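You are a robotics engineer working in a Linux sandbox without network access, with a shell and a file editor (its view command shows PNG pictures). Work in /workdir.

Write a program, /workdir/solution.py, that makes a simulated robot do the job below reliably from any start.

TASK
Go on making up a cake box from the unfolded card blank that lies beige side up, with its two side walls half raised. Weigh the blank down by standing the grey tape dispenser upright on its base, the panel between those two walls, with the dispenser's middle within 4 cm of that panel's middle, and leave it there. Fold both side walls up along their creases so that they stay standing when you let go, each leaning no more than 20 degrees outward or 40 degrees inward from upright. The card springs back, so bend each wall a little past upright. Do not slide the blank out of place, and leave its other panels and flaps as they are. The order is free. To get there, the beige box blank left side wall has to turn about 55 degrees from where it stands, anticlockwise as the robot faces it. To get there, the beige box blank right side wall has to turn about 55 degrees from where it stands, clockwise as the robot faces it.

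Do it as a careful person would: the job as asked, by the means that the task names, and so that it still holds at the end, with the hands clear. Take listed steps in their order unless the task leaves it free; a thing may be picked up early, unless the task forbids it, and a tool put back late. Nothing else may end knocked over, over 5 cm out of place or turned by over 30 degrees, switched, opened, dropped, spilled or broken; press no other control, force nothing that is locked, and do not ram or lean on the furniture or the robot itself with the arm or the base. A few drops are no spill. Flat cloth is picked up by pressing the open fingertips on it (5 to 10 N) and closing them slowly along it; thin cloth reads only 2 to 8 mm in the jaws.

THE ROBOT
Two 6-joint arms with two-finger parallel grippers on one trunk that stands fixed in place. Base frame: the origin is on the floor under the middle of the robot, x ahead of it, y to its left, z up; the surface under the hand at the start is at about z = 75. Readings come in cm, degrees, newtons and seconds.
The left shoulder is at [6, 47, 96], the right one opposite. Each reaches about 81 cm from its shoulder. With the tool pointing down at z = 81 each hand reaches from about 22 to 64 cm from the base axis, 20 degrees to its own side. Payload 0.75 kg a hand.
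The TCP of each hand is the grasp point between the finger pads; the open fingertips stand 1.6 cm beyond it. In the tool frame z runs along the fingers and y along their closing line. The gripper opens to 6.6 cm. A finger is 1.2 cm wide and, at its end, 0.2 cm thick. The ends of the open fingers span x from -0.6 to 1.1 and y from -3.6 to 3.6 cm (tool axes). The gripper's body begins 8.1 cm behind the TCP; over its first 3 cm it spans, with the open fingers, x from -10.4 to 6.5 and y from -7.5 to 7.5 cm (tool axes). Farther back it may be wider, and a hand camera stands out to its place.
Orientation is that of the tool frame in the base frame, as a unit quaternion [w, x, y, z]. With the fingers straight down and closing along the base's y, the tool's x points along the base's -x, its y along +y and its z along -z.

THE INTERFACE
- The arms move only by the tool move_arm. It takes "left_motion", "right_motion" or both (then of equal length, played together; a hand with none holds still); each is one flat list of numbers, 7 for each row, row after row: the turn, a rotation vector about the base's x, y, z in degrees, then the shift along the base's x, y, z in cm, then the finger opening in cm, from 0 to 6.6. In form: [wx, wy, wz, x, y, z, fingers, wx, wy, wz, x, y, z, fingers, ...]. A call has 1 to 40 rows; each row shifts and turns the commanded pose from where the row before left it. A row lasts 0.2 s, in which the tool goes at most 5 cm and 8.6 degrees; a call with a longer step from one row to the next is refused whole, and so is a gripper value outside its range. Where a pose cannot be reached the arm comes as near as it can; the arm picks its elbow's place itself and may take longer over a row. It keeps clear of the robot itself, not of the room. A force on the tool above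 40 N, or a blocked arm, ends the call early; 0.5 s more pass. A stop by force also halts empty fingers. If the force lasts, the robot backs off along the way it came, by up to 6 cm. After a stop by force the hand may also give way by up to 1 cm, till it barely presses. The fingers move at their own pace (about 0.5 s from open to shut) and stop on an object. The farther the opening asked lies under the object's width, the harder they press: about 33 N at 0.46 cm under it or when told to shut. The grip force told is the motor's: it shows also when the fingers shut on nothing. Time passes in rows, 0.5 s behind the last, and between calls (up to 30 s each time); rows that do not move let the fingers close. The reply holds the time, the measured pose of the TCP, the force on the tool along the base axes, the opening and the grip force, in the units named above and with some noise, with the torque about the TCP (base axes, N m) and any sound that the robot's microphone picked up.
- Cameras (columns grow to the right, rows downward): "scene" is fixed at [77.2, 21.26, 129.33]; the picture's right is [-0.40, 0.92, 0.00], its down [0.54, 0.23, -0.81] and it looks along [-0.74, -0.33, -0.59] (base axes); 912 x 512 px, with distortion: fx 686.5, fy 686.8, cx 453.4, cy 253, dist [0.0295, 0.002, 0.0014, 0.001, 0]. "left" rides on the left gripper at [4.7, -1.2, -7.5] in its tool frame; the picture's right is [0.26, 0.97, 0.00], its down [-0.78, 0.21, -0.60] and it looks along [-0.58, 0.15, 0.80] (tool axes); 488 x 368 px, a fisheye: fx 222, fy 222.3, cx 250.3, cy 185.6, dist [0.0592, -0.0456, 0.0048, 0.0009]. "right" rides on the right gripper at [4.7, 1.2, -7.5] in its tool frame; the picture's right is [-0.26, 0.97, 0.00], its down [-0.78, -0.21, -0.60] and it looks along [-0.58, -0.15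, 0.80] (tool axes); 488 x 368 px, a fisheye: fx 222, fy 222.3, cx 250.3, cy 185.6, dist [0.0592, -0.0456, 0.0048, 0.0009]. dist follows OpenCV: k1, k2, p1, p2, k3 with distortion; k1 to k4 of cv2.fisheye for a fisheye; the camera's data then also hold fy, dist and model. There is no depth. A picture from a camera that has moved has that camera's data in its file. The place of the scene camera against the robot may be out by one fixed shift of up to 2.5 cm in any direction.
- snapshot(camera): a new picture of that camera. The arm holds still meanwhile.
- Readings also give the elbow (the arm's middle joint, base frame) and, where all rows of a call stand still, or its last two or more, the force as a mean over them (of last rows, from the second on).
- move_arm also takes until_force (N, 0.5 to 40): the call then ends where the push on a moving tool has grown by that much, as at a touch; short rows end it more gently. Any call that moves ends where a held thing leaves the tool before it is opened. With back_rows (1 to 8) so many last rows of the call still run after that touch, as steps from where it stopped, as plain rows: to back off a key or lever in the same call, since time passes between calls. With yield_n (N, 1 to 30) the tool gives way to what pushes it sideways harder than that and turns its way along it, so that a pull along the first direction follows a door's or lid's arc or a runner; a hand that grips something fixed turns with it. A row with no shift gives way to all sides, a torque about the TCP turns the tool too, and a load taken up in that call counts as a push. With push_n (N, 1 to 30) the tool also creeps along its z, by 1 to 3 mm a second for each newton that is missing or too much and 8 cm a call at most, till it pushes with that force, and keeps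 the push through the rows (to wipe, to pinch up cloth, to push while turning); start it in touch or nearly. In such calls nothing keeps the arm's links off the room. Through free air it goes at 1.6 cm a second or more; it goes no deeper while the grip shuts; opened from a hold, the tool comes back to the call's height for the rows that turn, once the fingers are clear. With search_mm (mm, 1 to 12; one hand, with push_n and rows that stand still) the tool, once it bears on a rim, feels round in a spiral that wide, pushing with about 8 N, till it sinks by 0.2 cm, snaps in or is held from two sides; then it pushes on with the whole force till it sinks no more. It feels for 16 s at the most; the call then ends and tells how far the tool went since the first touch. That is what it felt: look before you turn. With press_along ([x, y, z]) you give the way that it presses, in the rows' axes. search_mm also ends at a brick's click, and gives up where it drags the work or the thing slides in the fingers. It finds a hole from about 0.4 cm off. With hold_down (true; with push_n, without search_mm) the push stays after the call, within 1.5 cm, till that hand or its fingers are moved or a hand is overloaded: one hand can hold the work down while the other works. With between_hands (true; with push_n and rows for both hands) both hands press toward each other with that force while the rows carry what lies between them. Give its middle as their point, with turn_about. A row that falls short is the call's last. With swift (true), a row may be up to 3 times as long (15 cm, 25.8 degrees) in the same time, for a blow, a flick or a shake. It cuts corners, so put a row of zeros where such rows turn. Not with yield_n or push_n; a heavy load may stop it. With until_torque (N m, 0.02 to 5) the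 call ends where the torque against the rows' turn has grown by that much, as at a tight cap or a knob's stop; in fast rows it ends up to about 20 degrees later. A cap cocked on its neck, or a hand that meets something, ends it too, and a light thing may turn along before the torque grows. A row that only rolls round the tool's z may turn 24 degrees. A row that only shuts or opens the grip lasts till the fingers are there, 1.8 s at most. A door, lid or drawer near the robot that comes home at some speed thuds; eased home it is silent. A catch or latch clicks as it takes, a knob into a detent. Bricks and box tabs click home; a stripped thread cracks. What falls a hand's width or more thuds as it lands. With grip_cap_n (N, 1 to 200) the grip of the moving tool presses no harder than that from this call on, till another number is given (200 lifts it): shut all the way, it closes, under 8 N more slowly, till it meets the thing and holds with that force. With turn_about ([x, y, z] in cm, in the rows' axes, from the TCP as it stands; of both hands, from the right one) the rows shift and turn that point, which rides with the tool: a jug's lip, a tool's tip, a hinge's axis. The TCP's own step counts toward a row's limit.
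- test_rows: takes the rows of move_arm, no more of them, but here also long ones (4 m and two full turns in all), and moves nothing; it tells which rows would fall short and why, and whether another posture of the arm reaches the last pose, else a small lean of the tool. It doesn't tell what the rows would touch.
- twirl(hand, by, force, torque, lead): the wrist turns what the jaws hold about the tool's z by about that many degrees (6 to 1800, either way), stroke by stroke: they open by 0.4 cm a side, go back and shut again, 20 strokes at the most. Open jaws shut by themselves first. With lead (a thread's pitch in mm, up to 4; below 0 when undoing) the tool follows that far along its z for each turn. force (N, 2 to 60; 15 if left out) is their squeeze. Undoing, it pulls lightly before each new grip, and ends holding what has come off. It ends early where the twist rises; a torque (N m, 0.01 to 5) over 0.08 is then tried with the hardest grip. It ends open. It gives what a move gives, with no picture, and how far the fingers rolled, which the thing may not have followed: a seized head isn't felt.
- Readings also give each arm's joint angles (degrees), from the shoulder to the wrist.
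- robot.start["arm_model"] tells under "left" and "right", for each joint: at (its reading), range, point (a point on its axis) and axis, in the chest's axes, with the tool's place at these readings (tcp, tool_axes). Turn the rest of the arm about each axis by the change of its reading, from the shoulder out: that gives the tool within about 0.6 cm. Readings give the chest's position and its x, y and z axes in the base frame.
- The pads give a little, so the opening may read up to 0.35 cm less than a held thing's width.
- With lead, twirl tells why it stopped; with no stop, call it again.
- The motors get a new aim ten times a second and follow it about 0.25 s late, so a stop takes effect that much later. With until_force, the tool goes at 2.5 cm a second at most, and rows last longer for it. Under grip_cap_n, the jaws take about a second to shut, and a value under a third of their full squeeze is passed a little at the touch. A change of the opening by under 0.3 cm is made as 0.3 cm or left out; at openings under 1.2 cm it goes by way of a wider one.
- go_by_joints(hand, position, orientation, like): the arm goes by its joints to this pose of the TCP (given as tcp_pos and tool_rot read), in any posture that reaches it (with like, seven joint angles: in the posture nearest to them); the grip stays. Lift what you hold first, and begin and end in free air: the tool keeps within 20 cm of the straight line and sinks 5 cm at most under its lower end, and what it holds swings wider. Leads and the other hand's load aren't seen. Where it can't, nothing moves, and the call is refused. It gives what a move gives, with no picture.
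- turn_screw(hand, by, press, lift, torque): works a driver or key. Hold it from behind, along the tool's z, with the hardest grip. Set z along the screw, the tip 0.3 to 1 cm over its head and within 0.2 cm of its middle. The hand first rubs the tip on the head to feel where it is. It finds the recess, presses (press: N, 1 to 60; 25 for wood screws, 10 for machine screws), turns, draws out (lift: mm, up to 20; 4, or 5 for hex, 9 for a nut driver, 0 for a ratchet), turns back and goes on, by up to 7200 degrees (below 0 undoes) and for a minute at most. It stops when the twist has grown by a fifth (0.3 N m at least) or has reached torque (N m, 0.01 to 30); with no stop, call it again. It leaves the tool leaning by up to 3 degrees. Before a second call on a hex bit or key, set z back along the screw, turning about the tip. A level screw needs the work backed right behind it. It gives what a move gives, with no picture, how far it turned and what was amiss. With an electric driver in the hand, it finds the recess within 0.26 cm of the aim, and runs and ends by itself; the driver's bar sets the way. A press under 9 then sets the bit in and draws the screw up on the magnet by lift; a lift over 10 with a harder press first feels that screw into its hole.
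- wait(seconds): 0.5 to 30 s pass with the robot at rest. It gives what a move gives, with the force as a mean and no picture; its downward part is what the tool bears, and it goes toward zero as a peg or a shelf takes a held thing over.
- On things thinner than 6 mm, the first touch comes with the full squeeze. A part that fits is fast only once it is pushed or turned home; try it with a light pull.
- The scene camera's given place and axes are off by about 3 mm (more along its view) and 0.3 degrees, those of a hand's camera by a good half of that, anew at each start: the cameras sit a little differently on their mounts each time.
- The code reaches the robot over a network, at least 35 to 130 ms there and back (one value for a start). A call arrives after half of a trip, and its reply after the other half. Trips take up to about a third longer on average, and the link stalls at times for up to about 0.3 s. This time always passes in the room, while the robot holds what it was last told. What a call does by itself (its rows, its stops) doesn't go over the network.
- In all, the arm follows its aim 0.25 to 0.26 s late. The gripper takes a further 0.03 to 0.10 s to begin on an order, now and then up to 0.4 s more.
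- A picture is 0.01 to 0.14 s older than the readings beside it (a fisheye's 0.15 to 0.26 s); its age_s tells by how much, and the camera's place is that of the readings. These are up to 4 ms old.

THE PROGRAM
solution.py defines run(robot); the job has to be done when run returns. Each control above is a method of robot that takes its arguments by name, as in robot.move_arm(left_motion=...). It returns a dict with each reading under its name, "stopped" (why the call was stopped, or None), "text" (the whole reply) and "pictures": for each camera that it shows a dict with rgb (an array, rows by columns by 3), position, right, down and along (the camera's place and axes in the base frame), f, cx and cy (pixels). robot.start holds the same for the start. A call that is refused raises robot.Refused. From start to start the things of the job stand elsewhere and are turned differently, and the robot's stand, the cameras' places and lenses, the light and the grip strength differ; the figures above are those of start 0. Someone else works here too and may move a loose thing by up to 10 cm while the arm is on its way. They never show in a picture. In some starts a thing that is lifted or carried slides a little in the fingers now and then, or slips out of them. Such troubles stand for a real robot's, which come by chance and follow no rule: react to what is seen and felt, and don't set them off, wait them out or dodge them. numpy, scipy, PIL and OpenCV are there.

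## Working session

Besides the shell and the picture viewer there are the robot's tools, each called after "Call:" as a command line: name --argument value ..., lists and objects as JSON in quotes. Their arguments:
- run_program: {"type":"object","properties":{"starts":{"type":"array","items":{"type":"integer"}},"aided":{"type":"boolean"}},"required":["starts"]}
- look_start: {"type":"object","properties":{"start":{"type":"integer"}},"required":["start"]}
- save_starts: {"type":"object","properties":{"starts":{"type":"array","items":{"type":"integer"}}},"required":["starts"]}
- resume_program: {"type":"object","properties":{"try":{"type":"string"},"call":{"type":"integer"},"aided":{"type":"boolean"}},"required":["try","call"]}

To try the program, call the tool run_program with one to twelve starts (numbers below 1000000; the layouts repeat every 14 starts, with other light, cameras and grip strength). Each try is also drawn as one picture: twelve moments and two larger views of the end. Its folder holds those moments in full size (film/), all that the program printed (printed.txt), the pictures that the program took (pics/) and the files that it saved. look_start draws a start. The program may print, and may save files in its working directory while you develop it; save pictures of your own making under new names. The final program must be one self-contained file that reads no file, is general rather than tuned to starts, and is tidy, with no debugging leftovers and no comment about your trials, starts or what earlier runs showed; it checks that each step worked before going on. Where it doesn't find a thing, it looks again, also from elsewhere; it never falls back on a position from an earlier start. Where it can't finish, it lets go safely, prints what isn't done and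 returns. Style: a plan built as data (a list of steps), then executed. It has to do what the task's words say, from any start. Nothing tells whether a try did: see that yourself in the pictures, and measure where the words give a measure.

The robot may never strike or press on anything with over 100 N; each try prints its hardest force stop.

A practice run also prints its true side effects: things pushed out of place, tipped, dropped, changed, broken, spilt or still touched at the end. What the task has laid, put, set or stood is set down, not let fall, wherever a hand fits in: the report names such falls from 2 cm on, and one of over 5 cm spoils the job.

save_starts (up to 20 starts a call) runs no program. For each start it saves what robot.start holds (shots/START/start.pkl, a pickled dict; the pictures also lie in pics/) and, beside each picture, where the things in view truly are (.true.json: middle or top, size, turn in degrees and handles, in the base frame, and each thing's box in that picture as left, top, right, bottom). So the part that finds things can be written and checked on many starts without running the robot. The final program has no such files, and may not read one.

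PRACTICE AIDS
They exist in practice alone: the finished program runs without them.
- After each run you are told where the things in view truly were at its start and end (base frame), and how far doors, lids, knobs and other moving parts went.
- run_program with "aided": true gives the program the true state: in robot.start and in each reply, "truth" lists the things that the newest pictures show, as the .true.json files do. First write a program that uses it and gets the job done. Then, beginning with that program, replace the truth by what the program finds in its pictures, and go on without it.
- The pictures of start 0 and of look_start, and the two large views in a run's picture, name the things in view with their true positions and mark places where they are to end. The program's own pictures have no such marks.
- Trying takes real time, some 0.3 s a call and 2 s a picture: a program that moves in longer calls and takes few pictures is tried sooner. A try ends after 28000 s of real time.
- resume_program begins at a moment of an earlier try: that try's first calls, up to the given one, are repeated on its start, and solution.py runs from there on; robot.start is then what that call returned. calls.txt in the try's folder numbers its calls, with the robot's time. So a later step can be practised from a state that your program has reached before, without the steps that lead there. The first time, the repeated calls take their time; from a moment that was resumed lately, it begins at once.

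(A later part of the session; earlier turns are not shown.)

Call:
run_program --starts '[77,78,79,80,81,82,83]'

```text
start 77: the program ran to its end; ended at 156 s after 79 calls; force stops 0; side effects: none; picture: runs/033_start77/film.png
truly, at the start (base frame, cm): tape dispenser middle [37.4, -28.2, 78.6], turned -96.0 degrees; beige box blank middle [40.4, 3.7, 75.0], turned 90.0 degrees; beige box blank left side wall middle [40.4, -5.6, 77.4], turned to 44.9 degrees (shut 90.0, open 0.0); beige box blank right side wall middle [40.4, 13.0, 77.4], turned to 44.9 degrees (shut 90.0, open 0.0); beige box blank right front hook flap middle [30.6, 14.1, 76.4], turned to 10.5 degrees (shut 90.0, open 0.0); beige box blank left front hook flap middle [30.5, -6.7, 76.2], turned to 6.5 degrees (shut 90.0, open 0.0); beige box blank left back hook flap middle [50.4, -6.7, 75.4], turned to 5.6 degrees (shut 90.0, open 0.0); beige box blank right back hook flap middle [50.4, 14.1, 75.6], turned to 8.6 degrees (shut 90.0, open 0.0); order card middle [50.0, -35.0, 75.0], turned -88.0 degrees; top green box blank tuck flap middle [54.8, 36.3, 75.8], turned to -0.1 degrees (shut 90.0, open 0.0); beige box blank front wall middle [31.0, 3.7, 75.7], turned to 11.5 degrees (shut 90.0, open 0.0); green box blank tuck flap middle [54.5, 37.0, 75.4], turned to 0.0 degrees (shut 90.0, open 0.0); green box blank tuck flap middle [54.6, 37.1, 75.3], turned to 0.0 degrees (shut 90.0, open 0.0); beige box blank back wall middle [49.8, 3.7, 75.0], turned to -0.0 degrees (shut 90.0, open 0.0); green box blank tuck flap middle [55.1, 37.6, 75.6], turned to -0.0 degrees (shut 90.0, open 0.0); top green box blank left dust flap middle [62.0, 27.5, 75.8], turned to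 0.0 degrees (shut 90.0, open 0.0)
truly, at the end (base frame, cm): tape dispenser middle [42.4, 3.2, 78.7], turned -167.0 degrees; beige box blank middle [40.6, 3.5, 75.0], turned 91.0 degrees; beige box blank left side wall middle [40.7, -3.2, 78.4], turned to 95.3 degrees (shut 90.0, open 0.0); beige box blank right side wall middle [40.5, 10.3, 78.4], turned to 91.1 degrees (shut 90.0, open 0.0); ink pad middle [49.9, -50.5, 75.7], turned -90.0 degrees; order card middle [50.0, -35.0, 75.0], turned -88.0 degrees; green box blank tuck flap middle [54.5, 37.0, 75.4], turned to 0.0 degrees (shut 90.0, open 0.0); green box blank tuck flap middle [54.6, 37.1, 75.3], turned to 0.0 degrees (shut 90.0, open 0.0); top green box blank tuck flap middle [54.8, 36.3, 75.8], turned to -0.1 degrees (shut 90.0, open 0.0); green box blank tuck flap middle [55.1, 37.6, 75.6], turned to -0.0 degrees (shut 90.0, open 0.0); green box blank tuck flap middle [54.8, 36.3, 75.7], turned to -0.1 degrees (shut 90.0, open 0.0); green box blank tuck flap middle [55.2, 39.6, 75.2], turned to 0.0 degrees (shut 90.0, open 0.0); beige box blank right front hook flap middle [30.6, 13.8, 76.4], turned to 10.6 degrees (shut 90.0, open 0.0); ink pad lid middle [57.1, -50.5, 75.2], turned to 180.0 degrees (shut 0.0, open 180.0); marker pen middle [53.0, -62.0, 75.9], turned -2.0 degrees; green box blank right dust flap middle [61.3, 46.1, 75.4], turned to -0.0 degrees (shut 90.0, open 0.0)
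truly, parts that move: beige box blank left side wall turns from 90 (shut) to 0 (open) degrees: 44.9 at the start, 44.4 to 111.3 on the way, 95.3 at the end; beige box blank right side wall turns from 90 (shut) to 0 (open) degrees: 44.9 at the start, 44.7 to 107.7 on the way, 91.1 at the end; beige box blank right front hook flap turns from 90 (shut) to 0 (open) degrees: 10.5 at the start, 10.5 to 10.7 on the way, 10.6 at the end; beige box blank left front hook flap turns from 90 (shut) to 0 (open) degrees: 6.5 at the start, 6.5 to 6.8 on the way, 6.7 at the end; beige box blank left back hook flap turns from 90 (shut) to 0 (open) degrees: 5.6 at the start, 5.6 to 5.7 on the way, 5.6 at the end; beige box blank right back hook flap turns from 90 (shut) to 0 (open) degrees: 8.6 at the start, 8.6 to 8.7 on the way, 8.6 at the end; top green box blank tuck flap turns from 90 (shut) to 0 (open) degrees: -0.1 at the start, -0.1 to -0.1 on the way, -0.1 at the end; beige box blank front wall turns from 90 (shut) to 0 (open) degrees: 11.5 at the start, 10 to 11.5 on the way, 10.4 at the end
stand the dispenser on the base: the dispenser is not where it was seen
Done: the dispenser stands on the base and both side walls are up.

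start 78: the program ran to its end; ended at 137 s after 72 calls; force stops 0; side effects: none; picture: runs/033_start78/film.png
truly, at the start (base frame, cm): tape dispenser middle [42.4, -21.9, 78.6], turned 51.0 degrees; beige box blank middle [47.3, 4.1, 75.0], turned 90.0 degrees; beige box blank left side wall middle [47.3, -5.2, 77.4], turned to 44.9 degrees (shut 90.0, open 0.0); beige box blank right side wall middle [47.3, 13.4, 77.4], turned to 44.9 degrees (shut 90.0, open 0.0); beige box blank left front hook flap middle [37.4, -6.3, 76.2], turned to 6.5 degrees (shut 90.0, open 0.0); beige box blank right front hook flap middle [37.5, 14.5, 76.4], turned to 10.5 degrees (shut 90.0, open 0.0); beige box blank front wall middle [37.9, 4.1, 75.7], turned to 11.5 degrees (shut 90.0, open 0.0); beige box blank left back hook flap middle [57.3, -6.3, 75.4], turned to 5.6 degrees (shut 90.0, open 0.0); beige box blank right back hook flap middle [57.3, 14.5, 75.6], turned to 8.6 degrees (shut 90.0, open 0.0); top green box blank tuck flap middle [59.8, 31.3, 75.8], turned to -0.1 degrees (shut 90.0, open 0.0); green box blank tuck flap middle [59.5, 32.0, 75.4], turned to 0.0 degrees (shut 90.0, open 0.0); green box blank tuck flap middle [60.1, 32.6, 75.6], turned to -0.0 degrees (shut 90.0, open 0.0); green box blank tuck flap middle [60.2, 34.6, 75.2], turned to 0.0 degrees (shut 90.0, open 0.0); beige box blank back wall middle [56.7, 4.1, 75.0], turned to -0.0 degrees (shut 90.0, open 0.0); top green box blank left dust flap middle [67.0, 22.5, 75.8], turned to 0.0 degrees (shut 90.0, open 0.0); top green box blank lid middle [66.8, 31.4, 75.8], turned to 0.0 degrees (shut 90.0, open 0.0)
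truly, at the end (base frame, cm): tape dispenser middle [49.0, 3.4, 78.7], turned 7.0 degrees; beige box blank middle [47.4, 3.9, 75.0], turned 90.0 degrees; beige box blank left side wall middle [47.4, -2.8, 78.4], turned to 94.0 degrees (shut 90.0, open 0.0); beige box blank right side wall middle [47.3, 10.5, 78.4], turned to 95.0 degrees (shut 90.0, open 0.0); order card middle [55.0, -40.0, 75.0], turned -88.0 degrees; ink pad middle [54.9, -55.5, 75.7], turned -90.0 degrees; beige box blank right front hook flap middle [37.5, 14.2, 76.4], turned to 10.7 degrees (shut 90.0, open 0.0); green box blank tuck flap middle [60.2, 34.6, 75.2], turned to 0.0 degrees (shut 90.0, open 0.0); green box blank tuck flap middle [59.5, 32.0, 75.4], turned to 0.0 degrees (shut 90.0, open 0.0); green box blank tuck flap middle [59.6, 32.1, 75.3], turned to 0.0 degrees (shut 90.0, open 0.0); green box blank tuck flap middle [60.1, 32.6, 75.6], turned to -0.0 degrees (shut 90.0, open 0.0); top green box blank tuck flap middle [59.8, 31.3, 75.8], turned to -0.1 degrees (shut 90.0, open 0.0); green box blank tuck flap middle [59.8, 31.3, 75.7], turned to -0.1 degrees (shut 90.0, open 0.0); ink pad lid middle [62.1, -55.5, 75.2], turned to 180.0 degrees (shut 0.0, open 180.0); marker pen middle [58.0, -67.0, 75.9], turned -2.0 degrees; top green box blank right dust flap middle [66.6, 40.3, 75.8], turned to -0.0 degrees (shut 90.0, open 0.0)
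truly, parts that move: beige box blank left side wall turns from 90 (shut) to 0 (open) degrees: 44.9 at the start, 44.5 to 110.8 on the way, 94 at the end; beige box blank right side wall turns from 90 (shut) to 0 (open) degrees: 44.9 at the start, 44.7 to 111.7 on the way, 95 at the end; beige box blank left front hook flap turns from 90 (shut) to 0 (open) degrees: 6.5 at the start, 6.5 to 6.8 on the way, 6.7 at the end; beige box blank right front hook flap turns from 90 (shut) to 0 (open) degrees: 10.5 at the start, 10.5 to 10.7 on the way, 10.7 at the end; beige box blank front wall turns from 90 (shut) to 0 (open) degrees: 11.5 at the start, 10.8 to 11.5 on the way, 10.9 at the end; beige box blank left back hook flap turns from 90 (shut) to 0 (open) degrees: 5.6 at the start, 5.6 to 5.7 on the way, 5.7 at the end; beige box blank right back hook flap turns from 90 (shut) to 0 (open) degrees: 8.6 at the start, 8.6 to 8.7 on the way, 8.7 at the end; top green box blank tuck flap turns from 90 (shut) to 0 (open) degrees: -0.1 at the start, -0.1 to -0.1 on the way, -0.1 at the end
Done: the dispenser stands on the base and both side walls are up.

start 79: the program ran to its end; ended at 201 s after 112 calls; force stops 0; side effects: none; picture: runs/033_start79/film.png
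truly, at the start (base frame, cm): tape dispenser middle [40.2, -9.2, 78.6], turned 120.0 degrees; beige box blank middle [41.7, 16.5, 75.0], turned 90.0 degrees; beige box blank left side wall middle [41.7, 7.2, 77.4], turned to 44.9 degrees (shut 90.0, open 0.0); beige box blank right side wall middle [41.7, 25.8, 77.4], turned to 44.9 degrees (shut 90.0, open 0.0); sponge middle [53.0, -72.0, 76.6]; marker pen middle [53.0, -62.0, 75.9], turned -2.0 degrees; beige box blank right front hook flap middle [31.9, 26.9, 76.4], turned to 10.5 degrees (shut 90.0, open 0.0); ink pad middle [49.9, -50.5, 75.7], turned -90.0 degrees; tongs middle [66.5, -68.6, 76.5], turned -88.0 degrees; ink pad lid middle [57.1, -50.5, 75.2], turned to 180.0 degrees (shut 0.0, open 180.0); beige box blank front wall middle [32.3, 16.5, 75.7], turned to 11.5 degrees (shut 90.0, open 0.0); beige box blank right back hook flap middle [51.7, 26.9, 75.6], turned to 8.6 degrees (shut 90.0, open 0.0); top green box blank tuck flap middle [54.8, 36.3, 75.8], turned to -0.1 degrees (shut 90.0, open 0.0); green box blank tuck flap middle [54.5, 37.0, 75.4], turned to 0.0 degrees (shut 90.0, open 0.0); green box blank tuck flap middle [55.1, 37.6, 75.6], turned to -0.0 degrees (shut 90.0, open 0.0); green box blank tuck flap middle [55.2, 39.6, 75.2], turned to 0.0 degrees (shut 90.0, open 0.0)
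truly, at the end (base frame, cm): tape dispenser middle [43.7, 16.6, 78.7], turned 0.0 degrees; beige box blank middle [42.0, 16.7, 75.0], turned 90.0 degrees; beige box blank left side wall middle [41.9, 10.0, 78.4], turned to 95.1 degrees (shut 90.0, open 0.0); beige box blank right side wall middle [42.0, 23.3, 78.4], turned to 94.5 degrees (shut 90.0, open 0.0); beige box blank right front hook flap middle [32.2, 27.1, 76.4], turned to 10.7 degrees (shut 90.0, open 0.0); ink pad middle [49.9, -50.5, 75.7], turned -90.0 degrees; order card middle [50.0, -35.0, 75.0], turned -88.0 degrees; green box blank tuck flap middle [54.5, 37.0, 75.4], turned to 0.0 degrees (shut 90.0, open 0.0); green box blank tuck flap middle [54.6, 37.2, 75.4], turned to 0.0 degrees (shut 90.0, open 0.0); green box blank tuck flap middle [54.6, 37.1, 75.3], turned to 0.0 degrees (shut 90.0, open 0.0); top green box blank tuck flap middle [54.8, 36.3, 75.8], turned to 0.0 degrees (shut 90.0, open 0.0); green box blank tuck flap middle [55.1, 37.6, 75.6], turned to 0.0 degrees (shut 90.0, open 0.0); green box blank tuck flap middle [55.2, 39.6, 75.2], turned to 0.0 degrees (shut 90.0, open 0.0); green box blank tuck flap middle [54.8, 36.3, 75.7], turned to 0.0 degrees (shut 90.0, open 0.0); beige box blank front wall middle [32.6, 16.7, 75.7], turned to 11.2 degrees (shut 90.0, open 0.0); green box blank tuck flap middle [55.2, 39.5, 75.0], turned to -0.0 degrees (shut 90.0, open 0.0)
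truly, parts that move: beige box blank left side wall turns from 90 (shut) to 0 (open) degrees: 44.9 at the start, 44.7 to 111.7 on the way, 95.1 at the end; beige box blank right side wall turns from 90 (shut) to 0 (open) degrees: 44.9 at the start, 44.6 to 111 on the way, 94.5 at the end; beige box blank right front hook flap turns from 90 (shut) to 0 (open) degrees: 10.5 at the start, 10.5 to 10.7 on the way, 10.7 at the end; ink pad lid turns from 0 (shut) to 180 (open) degrees: 180 at the start, 180 to 180 on the way, 180 at the end; beige box blank front wall turns from 90 (shut) to 0 (open) degrees: 11.5 at the start, 11.2 to 11.5 on the way, 11.2 at the end; beige box blank right back hook flap turns from 90 (shut) to 0 (open) degrees: 8.6 at the start, 8.6 to 8.7 on the way, 8.7 at the end; top green box blank tuck flap turns from 90 (shut) to 0 (open) degrees: -0.1 at the start, -0.1 to -0 on the way, 0 at the end; green box blank tuck flap turns from 90 (shut) to 0 (open) degrees: 0 at the start, 0 to 0 on the way, 0 at the end
Done: the dispenser stands on the base and both side walls are up.

start 80: the program ran to its end; ended at 151 s after 76 calls; force stops 0; side effects: none; picture: runs/033_start80/film.png
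truly, at the start (base frame, cm): tape dispenser middle [36.2, -23.3, 78.6], turned -91.0 degrees; beige box blank middle [40.5, 1.4, 75.0], turned 90.0 degrees; beige box blank left side wall middle [40.5, -7.9, 77.4], turned to 44.9 degrees (shut 90.0, open 0.0); beige box blank right side wall middle [40.5, 10.7, 77.4], turned to 44.9 degrees (shut 90.0, open 0.0); beige box blank right front hook flap middle [30.7, 11.8, 76.4], turned to 10.5 degrees (shut 90.0, open 0.0); beige box blank right back hook flap middle [50.5, 11.8, 75.6], turned to 8.6 degrees (shut 90.0, open 0.0); beige box blank front wall middle [31.1, 1.4, 75.7], turned to 11.5 degrees (shut 90.0, open 0.0); beige box blank back wall middle [49.9, 1.4, 75.0], turned to -0.0 degrees (shut 90.0, open 0.0); beige box blank left front hook flap middle [30.6, -9.0, 76.2], turned to 6.5 degrees (shut 90.0, open 0.0); beige box blank left back hook flap middle [50.5, -9.0, 75.4], turned to 5.6 degrees (shut 90.0, open 0.0); beige box blank right dust flap middle [59.3, 6.1, 75.7], turned to 163.6 degrees (shut 90.0, open 0.0); beige box blank lid middle [59.3, 1.4, 75.0], turned to 0.0 degrees (shut 90.0, open 0.0); top green box blank tuck flap middle [54.8, 31.3, 75.8], turned to -0.1 degrees (shut 90.0, open 0.0); green box blank tuck flap middle [54.8, 31.3, 75.7], turned to -0.1 degrees (shut 90.0, open 0.0); top green box blank left dust flap middle [62.0, 22.5, 75.8], turned to 0.0 degrees (shut 90.0, open 0.0); green box blank left dust flap middle [62.0, 22.5, 75.7], turned to 0.0 degrees (shut 90.0, open 0.0)
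truly, at the end (base frame, cm): tape dispenser middle [42.6, 0.8, 78.7], turned 1.0 degrees; beige box blank middle [40.7, 0.9, 75.0], turned 91.0 degrees; beige box blank left side wall middle [40.8, -5.9, 78.4], turned to 93.7 degrees (shut 90.0, open 0.0); beige box blank right side wall middle [40.6, 7.6, 78.4], turned to 93.2 degrees (shut 90.0, open 0.0); order card middle [50.0, -40.0, 75.0], turned -88.0 degrees; ink pad middle [49.9, -55.5, 75.7], turned -90.0 degrees; green box blank tuck flap middle [54.5, 32.0, 75.4], turned to 0.0 degrees (shut 90.0, open 0.0); green box blank tuck flap middle [54.6, 32.1, 75.3], turned to 0.0 degrees (shut 90.0, open 0.0); green box blank tuck flap middle [55.1, 32.6, 75.5], turned to -0.0 degrees (shut 90.0, open 0.0); top green box blank tuck flap middle [54.8, 31.3, 75.8], turned to -0.1 degrees (shut 90.0, open 0.0); green box blank tuck flap middle [54.8, 31.3, 75.7], turned to -0.1 degrees (shut 90.0, open 0.0); beige box blank right front hook flap middle [30.7, 11.1, 76.4], turned to 10.6 degrees (shut 90.0, open 0.0); ink pad lid middle [57.1, -55.5, 75.2], turned to 180.0 degrees (shut 0.0, open 180.0); beige box blank left front hook flap middle [31.0, -9.7, 76.2], turned to 6.7 degrees (shut 90.0, open 0.0); marker pen middle [53.0, -67.0, 75.9], turned -2.0 degrees; top green box blank lid middle [61.8, 31.4, 75.8], turned to 0.0 degrees (shut 90.0, open 0.0)
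truly, parts that move: beige box blank left side wall turns from 90 (shut) to 0 (open) degrees: 44.9 at the start, 44.5 to 110.5 on the way, 93.7 at the end; beige box blank right side wall turns from 90 (shut) to 0 (open) degrees: 44.9 at the start, 44.7 to 110.2 on the way, 93.2 at the end; beige box blank right front hook flap turns from 90 (shut) to 0 (open) degrees: 10.5 at the start, 10.5 to 10.7 on the way, 10.6 at the end; beige box blank right back hook flap turns from 90 (shut) to 0 (open) degrees: 8.6 at the start, 8.6 to 8.7 on the way, 8.7 at the end; beige box blank front wall turns from 90 (shut) to 0 (open) degrees: 11.5 at the start, 11.2 to 11.5 on the way, 11.3 at the end; beige box blank back wall turns from 90 (shut) to 0 (open) degrees: -0 at the start, -0 to -0 on the way, 0 at the end; beige box blank left front hook flap turns from 90 (shut) to 0 (open) degrees: 6.5 at the start, 6.5 to 6.7 on the way, 6.7 at the end; beige box blank left back hook flap turns from 90 (shut) to 0 (open) degrees: 5.6 at the start, 5.6 to 5.7 on the way, 5.7 at the end
stand the dispenser on the base: the dispenser is not where it was seen
Done: the dispenser stands on the base and both side walls are up.

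start 81: the program ran to its end; ended at 164 s after 74 calls; force stops 0; side effects: none; picture: runs/033_start81/film.png
truly, at the start (base frame, cm): tape dispenser middle [38.4, -17.0, 78.6], turned 136.0 degrees; beige box blank middle [40.6, 12.9, 75.0], turned 90.0 degrees; beige box blank left side wall middle [40.6, 3.6, 77.4], turned to 44.9 degrees (shut 90.0, open 0.0); beige box blank right side wall middle [40.6, 22.2, 77.4], turned to 44.9 degrees (shut 90.0, open 0.0); beige box blank right front hook flap middle [30.8, 23.3, 76.4], turned to 10.5 degrees (shut 90.0, open 0.0); beige box blank right back hook flap middle [50.6, 23.3, 75.6], turned to 8.6 degrees (shut 90.0, open 0.0); top green box blank tuck flap middle [54.8, 36.3, 75.8], turned to -0.1 degrees (shut 90.0, open 0.0); beige box blank left front hook flap middle [30.7, 2.5, 76.2], turned to 6.5 degrees (shut 90.0, open 0.0); green box blank tuck flap middle [54.5, 36.9, 75.4], turned to 0.0 degrees (shut 90.0, open 0.0); beige box blank front wall middle [31.2, 12.9, 75.7], turned to 11.5 degrees (shut 90.0, open 0.0); green box blank tuck flap middle [55.2, 39.6, 75.2], turned to 0.0 degrees (shut 90.0, open 0.0); beige box blank back wall middle [50.1, 12.9, 75.0], turned to -0.0 degrees (shut 90.0, open 0.0); top green box blank left dust flap middle [62.0, 27.5, 75.8], turned to 0.0 degrees (shut 90.0, open 0.0); beige box blank right dust flap middle [59.4, 17.5, 75.7], turned to 163.6 degrees (shut 90.0, open 0.0); top green box blank lid middle [61.8, 36.4, 75.8], turned to 0.0 degrees (shut 90.0, open 0.0); beige box blank left back hook flap middle [50.6, 2.5, 75.4], turned to 5.6 degrees (shut 90.0, open 0.0)
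truly, at the end (base frame, cm): tape dispenser middle [42.4, 12.4, 78.7], turned -159.0 degrees; beige box blank middle [40.9, 12.7, 75.0], turned 91.0 degrees; beige box blank left side wall middle [41.0, 6.1, 78.4], turned to 95.5 degrees (shut 90.0, open 0.0); beige box blank right side wall middle [40.8, 19.3, 78.4], turned to 96.2 degrees (shut 90.0, open 0.0); beige box blank right front hook flap middle [30.8, 23.0, 76.1], turned to 10.6 degrees (shut 90.0, open 0.0); ink pad middle [49.9, -50.5, 75.7], turned -90.0 degrees; order card middle [50.0, -35.0, 75.0], turned -88.0 degrees; green box blank tuck flap middle [54.5, 36.9, 75.4], turned to 0.0 degrees (shut 90.0, open 0.0); green box blank tuck flap middle [54.6, 37.1, 75.3], turned to 0.0 degrees (shut 90.0, open 0.0); top green box blank tuck flap middle [54.8, 36.3, 75.8], turned to -0.1 degrees (shut 90.0, open 0.0); green box blank tuck flap middle [54.8, 36.3, 75.7], turned to -0.1 degrees (shut 90.0, open 0.0); beige box blank right back hook flap middle [50.8, 23.2, 75.6], turned to 8.7 degrees (shut 90.0, open 0.0); ink pad lid middle [57.1, -50.5, 75.2], turned to 180.0 degrees (shut 0.0, open 180.0); marker pen middle [53.0, -62.0, 75.9], turned -2.0 degrees; beige box blank front wall middle [31.5, 12.6, 75.4], turned to 6.0 degrees (shut 90.0, open 0.0); top green box blank lid middle [61.8, 36.4, 75.8], turned to 0.0 degrees (shut 90.0, open 0.0)
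truly, parts that move: beige box blank left side wall turns from 90 (shut) to 0 (open) degrees: 44.9 at the start, 44.4 to 112.2 on the way, 95.5 at the end; beige box blank right side wall turns from 90 (shut) to 0 (open) degrees: 44.9 at the start, 44.7 to 112.9 on the way, 96.2 at the end; beige box blank right front hook flap turns from 90 (shut) to 0 (open) degrees: 10.5 at the start, 10.5 to 10.8 on the way, 10.6 at the end; beige box blank right back hook flap turns from 90 (shut) to 0 (open) degrees: 8.6 at the start, 8.6 to 8.8 on the way, 8.7 at the end; top green box blank tuck flap turns from 90 (shut) to 0 (open) degrees: -0.1 at the start, -0.1 to -0.1 on the way, -0.1 at the end; beige box blank left front hook flap turns from 90 (shut) to 0 (open) degrees: 6.5 at the start, 6.5 to 6.8 on the way, 6.6 at the end; green box blank tuck flap turns from 90 (shut) to 0 (open) degrees: 0 at the start, 0 to 0 on the way, 0 at the end; beige box blank front wall turns from 90 (shut) to 0 (open) degrees: 11.5 at the start, 3.8 to 11.5 on the way, 6 at the end
stand the dispenser on the base: the dispenser is not where it was seen
Done: the dispenser stands on the base and both side walls are up.

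start 82: the program ran to its end; ended at 173 s after 91 calls; force stops 0; side effects: none; picture: runs/033_start82/film.png
truly, at the start (base frame, cm): tape dispenser middle [38.3, -25.1, 78.6], turned 63.0 degrees; beige box blank middle [41.5, 6.5, 75.0], turned 90.0 degrees; beige box blank left side wall middle [41.5, -2.8, 77.4], turned to 44.9 degrees (shut 90.0, open 0.0); beige box blank right side wall middle [41.5, 15.8, 77.4], turned to 44.9 degrees (shut 90.0, open 0.0); beige box blank left front hook flap middle [31.6, -3.9, 76.2], turned to 6.5 degrees (shut 90.0, open 0.0); beige box blank left back hook flap middle [51.5, -3.9, 75.4], turned to 5.6 degrees (shut 90.0, open 0.0); beige box blank right front hook flap middle [31.7, 16.9, 76.4], turned to 10.5 degrees (shut 90.0, open 0.0); beige box blank front wall middle [32.1, 6.5, 75.7], turned to 11.5 degrees (shut 90.0, open 0.0); beige box blank back wall middle [50.9, 6.5, 75.0], turned to -0.0 degrees (shut 90.0, open 0.0); beige box blank right back hook flap middle [51.5, 16.9, 75.6], turned to 8.6 degrees (shut 90.0, open 0.0); beige box blank left dust flap middle [60.3, 1.8, 75.7], turned to 163.6 degrees (shut 90.0, open 0.0); beige box blank lid middle [60.3, 6.5, 75.0], turned to 0.0 degrees (shut 90.0, open 0.0); top green box blank tuck flap middle [54.8, 31.3, 75.8], turned to -0.1 degrees (shut 90.0, open 0.0); order card middle [50.0, -40.0, 75.0], turned -88.0 degrees; green box blank tuck flap middle [54.5, 32.0, 75.4], turned to 0.0 degrees (shut 90.0, open 0.0); desk fan speed dial middle [71.5, -14.0, 79.7], turned to 0.0 degrees (shut 0.0, open 120.0)
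truly, at the end (base frame, cm): tape dispenser middle [43.1, 6.1, 78.7], turned -166.0 degrees; beige box blank middle [41.7, 6.3, 75.0], turned 91.0 degrees; beige box blank left side wall middle [41.8, -0.4, 78.4], turned to 94.9 degrees (shut 90.0, open 0.0); beige box blank right side wall middle [41.6, 12.9, 78.4], turned to 95.2 degrees (shut 90.0, open 0.0); order card middle [50.0, -40.0, 75.0], turned -88.0 degrees; ink pad middle [49.9, -55.5, 75.7], turned -90.0 degrees; beige box blank right front hook flap middle [31.6, 16.5, 76.1], turned to 10.6 degrees (shut 90.0, open 0.0); green box blank tuck flap middle [54.5, 32.0, 75.4], turned to 0.0 degrees (shut 90.0, open 0.0); green box blank tuck flap middle [54.6, 32.1, 75.3], turned to 0.0 degrees (shut 90.0, open 0.0); green box blank tuck flap middle [55.1, 32.6, 75.6], turned to -0.0 degrees (shut 90.0, open 0.0); top green box blank tuck flap middle [54.8, 31.3, 75.8], turned to -0.1 degrees (shut 90.0, open 0.0); green box blank tuck flap middle [54.8, 31.3, 75.7], turned to -0.1 degrees (shut 90.0, open 0.0); ink pad lid middle [57.1, -55.5, 75.2], turned to 180.0 degrees (shut 0.0, open 180.0); marker pen middle [53.0, -67.0, 75.9], turned -2.0 degrees; beige box blank right back hook flap middle [51.6, 16.8, 75.6], turned to 8.7 degrees (shut 90.0, open 0.0); top green box blank lid middle [61.8, 31.4, 75.8], turned to 0.0 degrees (shut 90.0, open 0.0)
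truly, parts that move: beige box blank left side wall turns from 90 (shut) to 0 (open) degrees: 44.9 at the start, 44.5 to 111.4 on the way, 94.9 at the end; beige box blank right side wall turns from 90 (shut) to 0 (open) degrees: 44.9 at the start, 44.7 to 111.3 on the way, 95.2 at the end; beige box blank left front hook flap turns from 90 (shut) to 0 (open) degrees: 6.5 at the start, 6.5 to 6.6 on the way, 6.6 at the end; beige box blank left back hook flap turns from 90 (shut) to 0 (open) degrees: 5.6 at the start, 5.6 to 5.7 on the way, 5.7 at the end; beige box blank right front hook flap turns from 90 (shut) to 0 (open) degrees: 10.5 at the start, 10.5 to 10.6 on the way, 10.6 at the end; beige box blank front wall turns from 90 (shut) to 0 (open) degrees: 11.5 at the start, 5.9 to 11.5 on the way, 6 at the end; beige box blank back wall turns from 90 (shut) to 0 (open) degrees: -0 at the start, -0 to -0 on the way, 0 at the end; beige box blank right back hook flap turns from 90 (shut) to 0 (open) degrees: 8.6 at the start, 8.6 to 8.7 on the way, 8.7 at the end
stand the dispenser on the base: the right arm was stopped in row 7 (right hand): the held thing left the tool; the commanded pose is now the measured one
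Done: the dispenser stands on the base and both side walls are up.

start 83: the program ran to its end; ended at 142 s after 70 calls; force stops 0; side effects: none; picture: runs/033_start83/film.png
truly, at the start (base frame, cm): tape dispenser middle [38.2, -19.5, 78.6], turned 121.0 degrees; beige box blank middle [42.7, 9.1, 75.0], turned 90.0 degrees; beige box blank left side wall middle [42.7, -0.2, 77.4], turned to 44.9 degrees (shut 90.0, open 0.0); beige box blank right side wall middle [42.7, 18.4, 77.4], turned to 44.9 degrees (shut 90.0, open 0.0); beige box blank right front hook flap middle [32.9, 19.5, 76.4], turned to 10.5 degrees (shut 90.0, open 0.0); beige box blank front wall middle [33.3, 9.1, 75.7], turned to 11.5 degrees (shut 90.0, open 0.0); beige box blank right back hook flap middle [52.7, 19.5, 75.6], turned to 8.6 degrees (shut 90.0, open 0.0); beige box blank left front hook flap middle [32.8, -1.3, 76.2], turned to 6.5 degrees (shut 90.0, open 0.0); beige box blank back wall middle [52.1, 9.1, 75.0], turned to -0.0 degrees (shut 90.0, open 0.0); top green box blank tuck flap middle [54.8, 36.3, 75.8], turned to -0.1 degrees (shut 90.0, open 0.0); green box blank tuck flap middle [54.5, 37.0, 75.4], turned to 0.0 degrees (shut 90.0, open 0.0); beige box blank right dust flap middle [61.5, 13.8, 75.7], turned to 163.6 degrees (shut 90.0, open 0.0); green box blank tuck flap middle [55.1, 37.6, 75.6], turned to -0.0 degrees (shut 90.0, open 0.0); top green box blank left dust flap middle [62.0, 27.5, 75.8], turned to 0.0 degrees (shut 90.0, open 0.0); green box blank left dust flap middle [62.0, 27.5, 75.7], turned to 0.0 degrees (shut 90.0, open 0.0); beige box blank left back hook flap middle [52.7, -1.3, 75.4], turned to 5.6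 degrees (shut 90.0, open 0.0)
truly, at the end (base frame, cm): tape dispenser middle [44.1, 8.8, 78.7], turned -160.0 degrees; beige box blank middle [42.9, 8.9, 75.0], turned 90.0 degrees; beige box blank left side wall middle [42.9, 2.4, 78.4], turned to 96.1 degrees (shut 90.0, open 0.0); beige box blank right side wall middle [42.9, 15.7, 78.4], turned to 94.1 degrees (shut 90.0, open 0.0); ink pad middle [49.9, -50.5, 75.7], turned -90.0 degrees; order card middle [50.0, -35.0, 75.0], turned -88.0 degrees; beige box blank right front hook flap middle [32.9, 19.3, 75.9], turned to 10.7 degrees (shut 90.0, open 0.0); green box blank tuck flap middle [54.5, 37.0, 75.4], turned to 0.0 degrees (shut 90.0, open 0.0); green box blank tuck flap middle [54.6, 37.1, 75.3], turned to 0.0 degrees (shut 90.0, open 0.0); top green box blank tuck flap middle [54.8, 36.3, 75.8], turned to -0.1 degrees (shut 90.0, open 0.0); green box blank tuck flap middle [55.1, 37.6, 75.6], turned to -0.0 degrees (shut 90.0, open 0.0); green box blank tuck flap middle [55.2, 39.6, 75.2], turned to 0.0 degrees (shut 90.0, open 0.0); green box blank tuck flap middle [54.8, 36.3, 75.7], turned to -0.1 degrees (shut 90.0, open 0.0); ink pad lid middle [57.1, -50.5, 75.2], turned to 180.0 degrees (shut 0.0, open 180.0); marker pen middle [53.0, -62.0, 75.9], turned -2.0 degrees; top green box blank right dust flap middle [61.6, 45.3, 75.8], turned to -0.0 degrees (shut 90.0, open 0.0)
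truly, parts that move: beige box blank left side wall turns from 90 (shut) to 0 (open) degrees: 44.9 at the start, 44.4 to 112.8 on the way, 96.1 at the end; beige box blank right side wall turns from 90 (shut) to 0 (open) degrees: 44.9 at the start, 44.6 to 109.9 on the way, 94.1 at the end; beige box blank right front hook flap turns from 90 (shut) to 0 (open) degrees: 10.5 at the start, 10.5 to 10.8 on the way, 10.7 at the end; beige box blank front wall turns from 90 (shut) to 0 (open) degrees: 11.5 at the start, 3.1 to 11.5 on the way, 3.1 at the end; beige box blank right back hook flap turns from 90 (shut) to 0 (open) degrees: 8.6 at the start, 8.6 to 8.7 on the way, 8.7 at the end; beige box blank left front hook flap turns from 90 (shut) to 0 (open) degrees: 6.5 at the start, 6.5 to 6.8 on the way, 6.7 at the end; beige box blank back wall turns from 90 (shut) to 0 (open) degrees: -0 at the start, -0 to -0 on the way, 0 at the end; top green box blank tuck flap turns from 90 (shut) to 0 (open) degrees: -0.1 at the start, -0.1 to -0.1 on the way, -0.1 at the end
Done: the dispenser stands on the base and both side walls are up.
```

View /workdir/runs/033_start82/film.png

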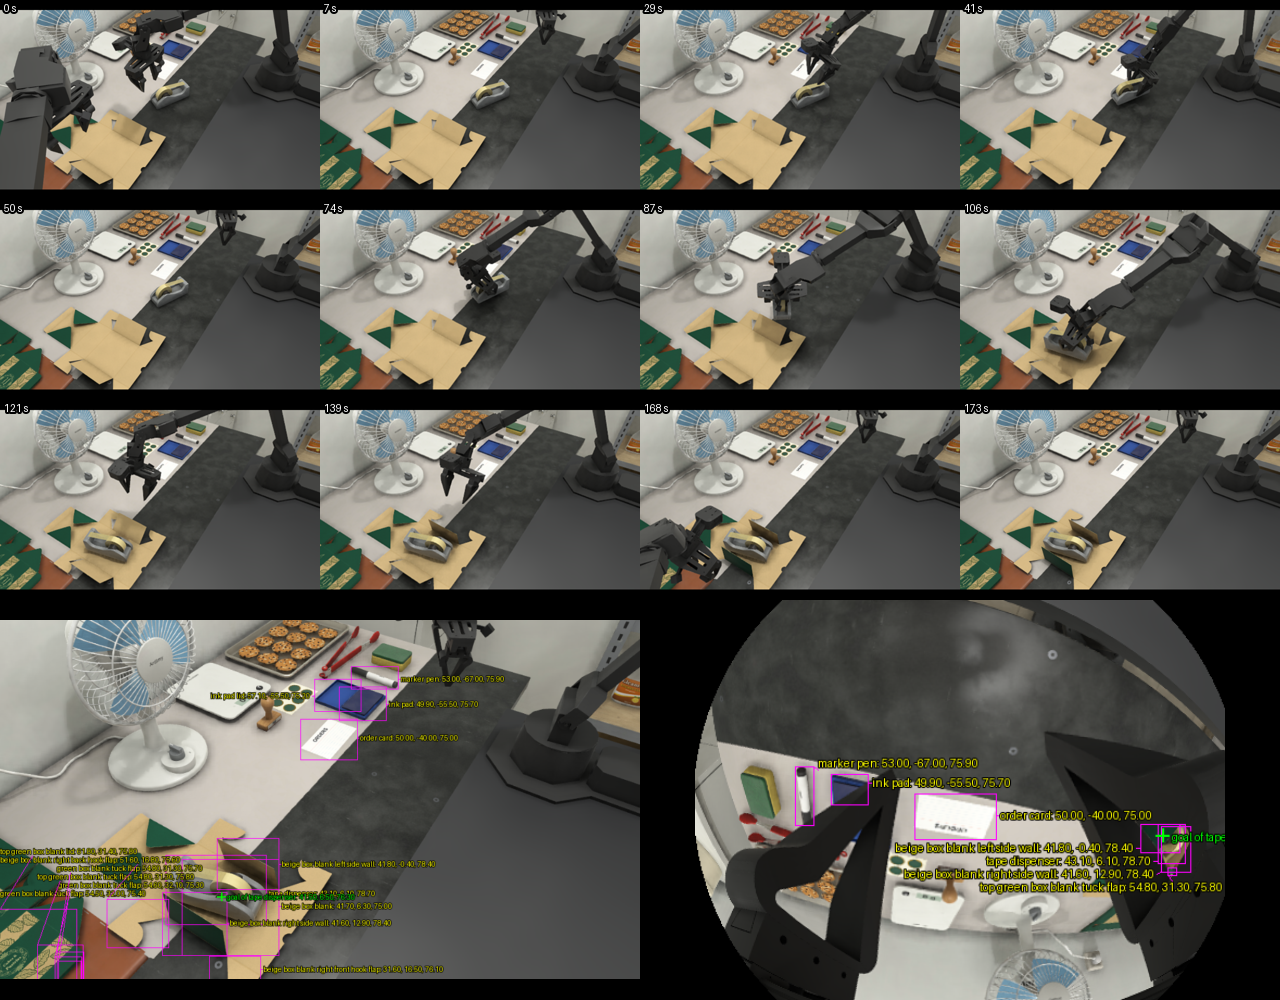

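```bash
cd /workdir && cmp solution.py runs/033_start83/solution.py && echo same; grep -nE "open\(|pickle|truth|import (os|sys|time)" solution.py; grep -c "print(" solution.py; grep -l "not where it was seen" runs/03[23]_*/printed.txt | wc -l
```

```text
same
8
7
```

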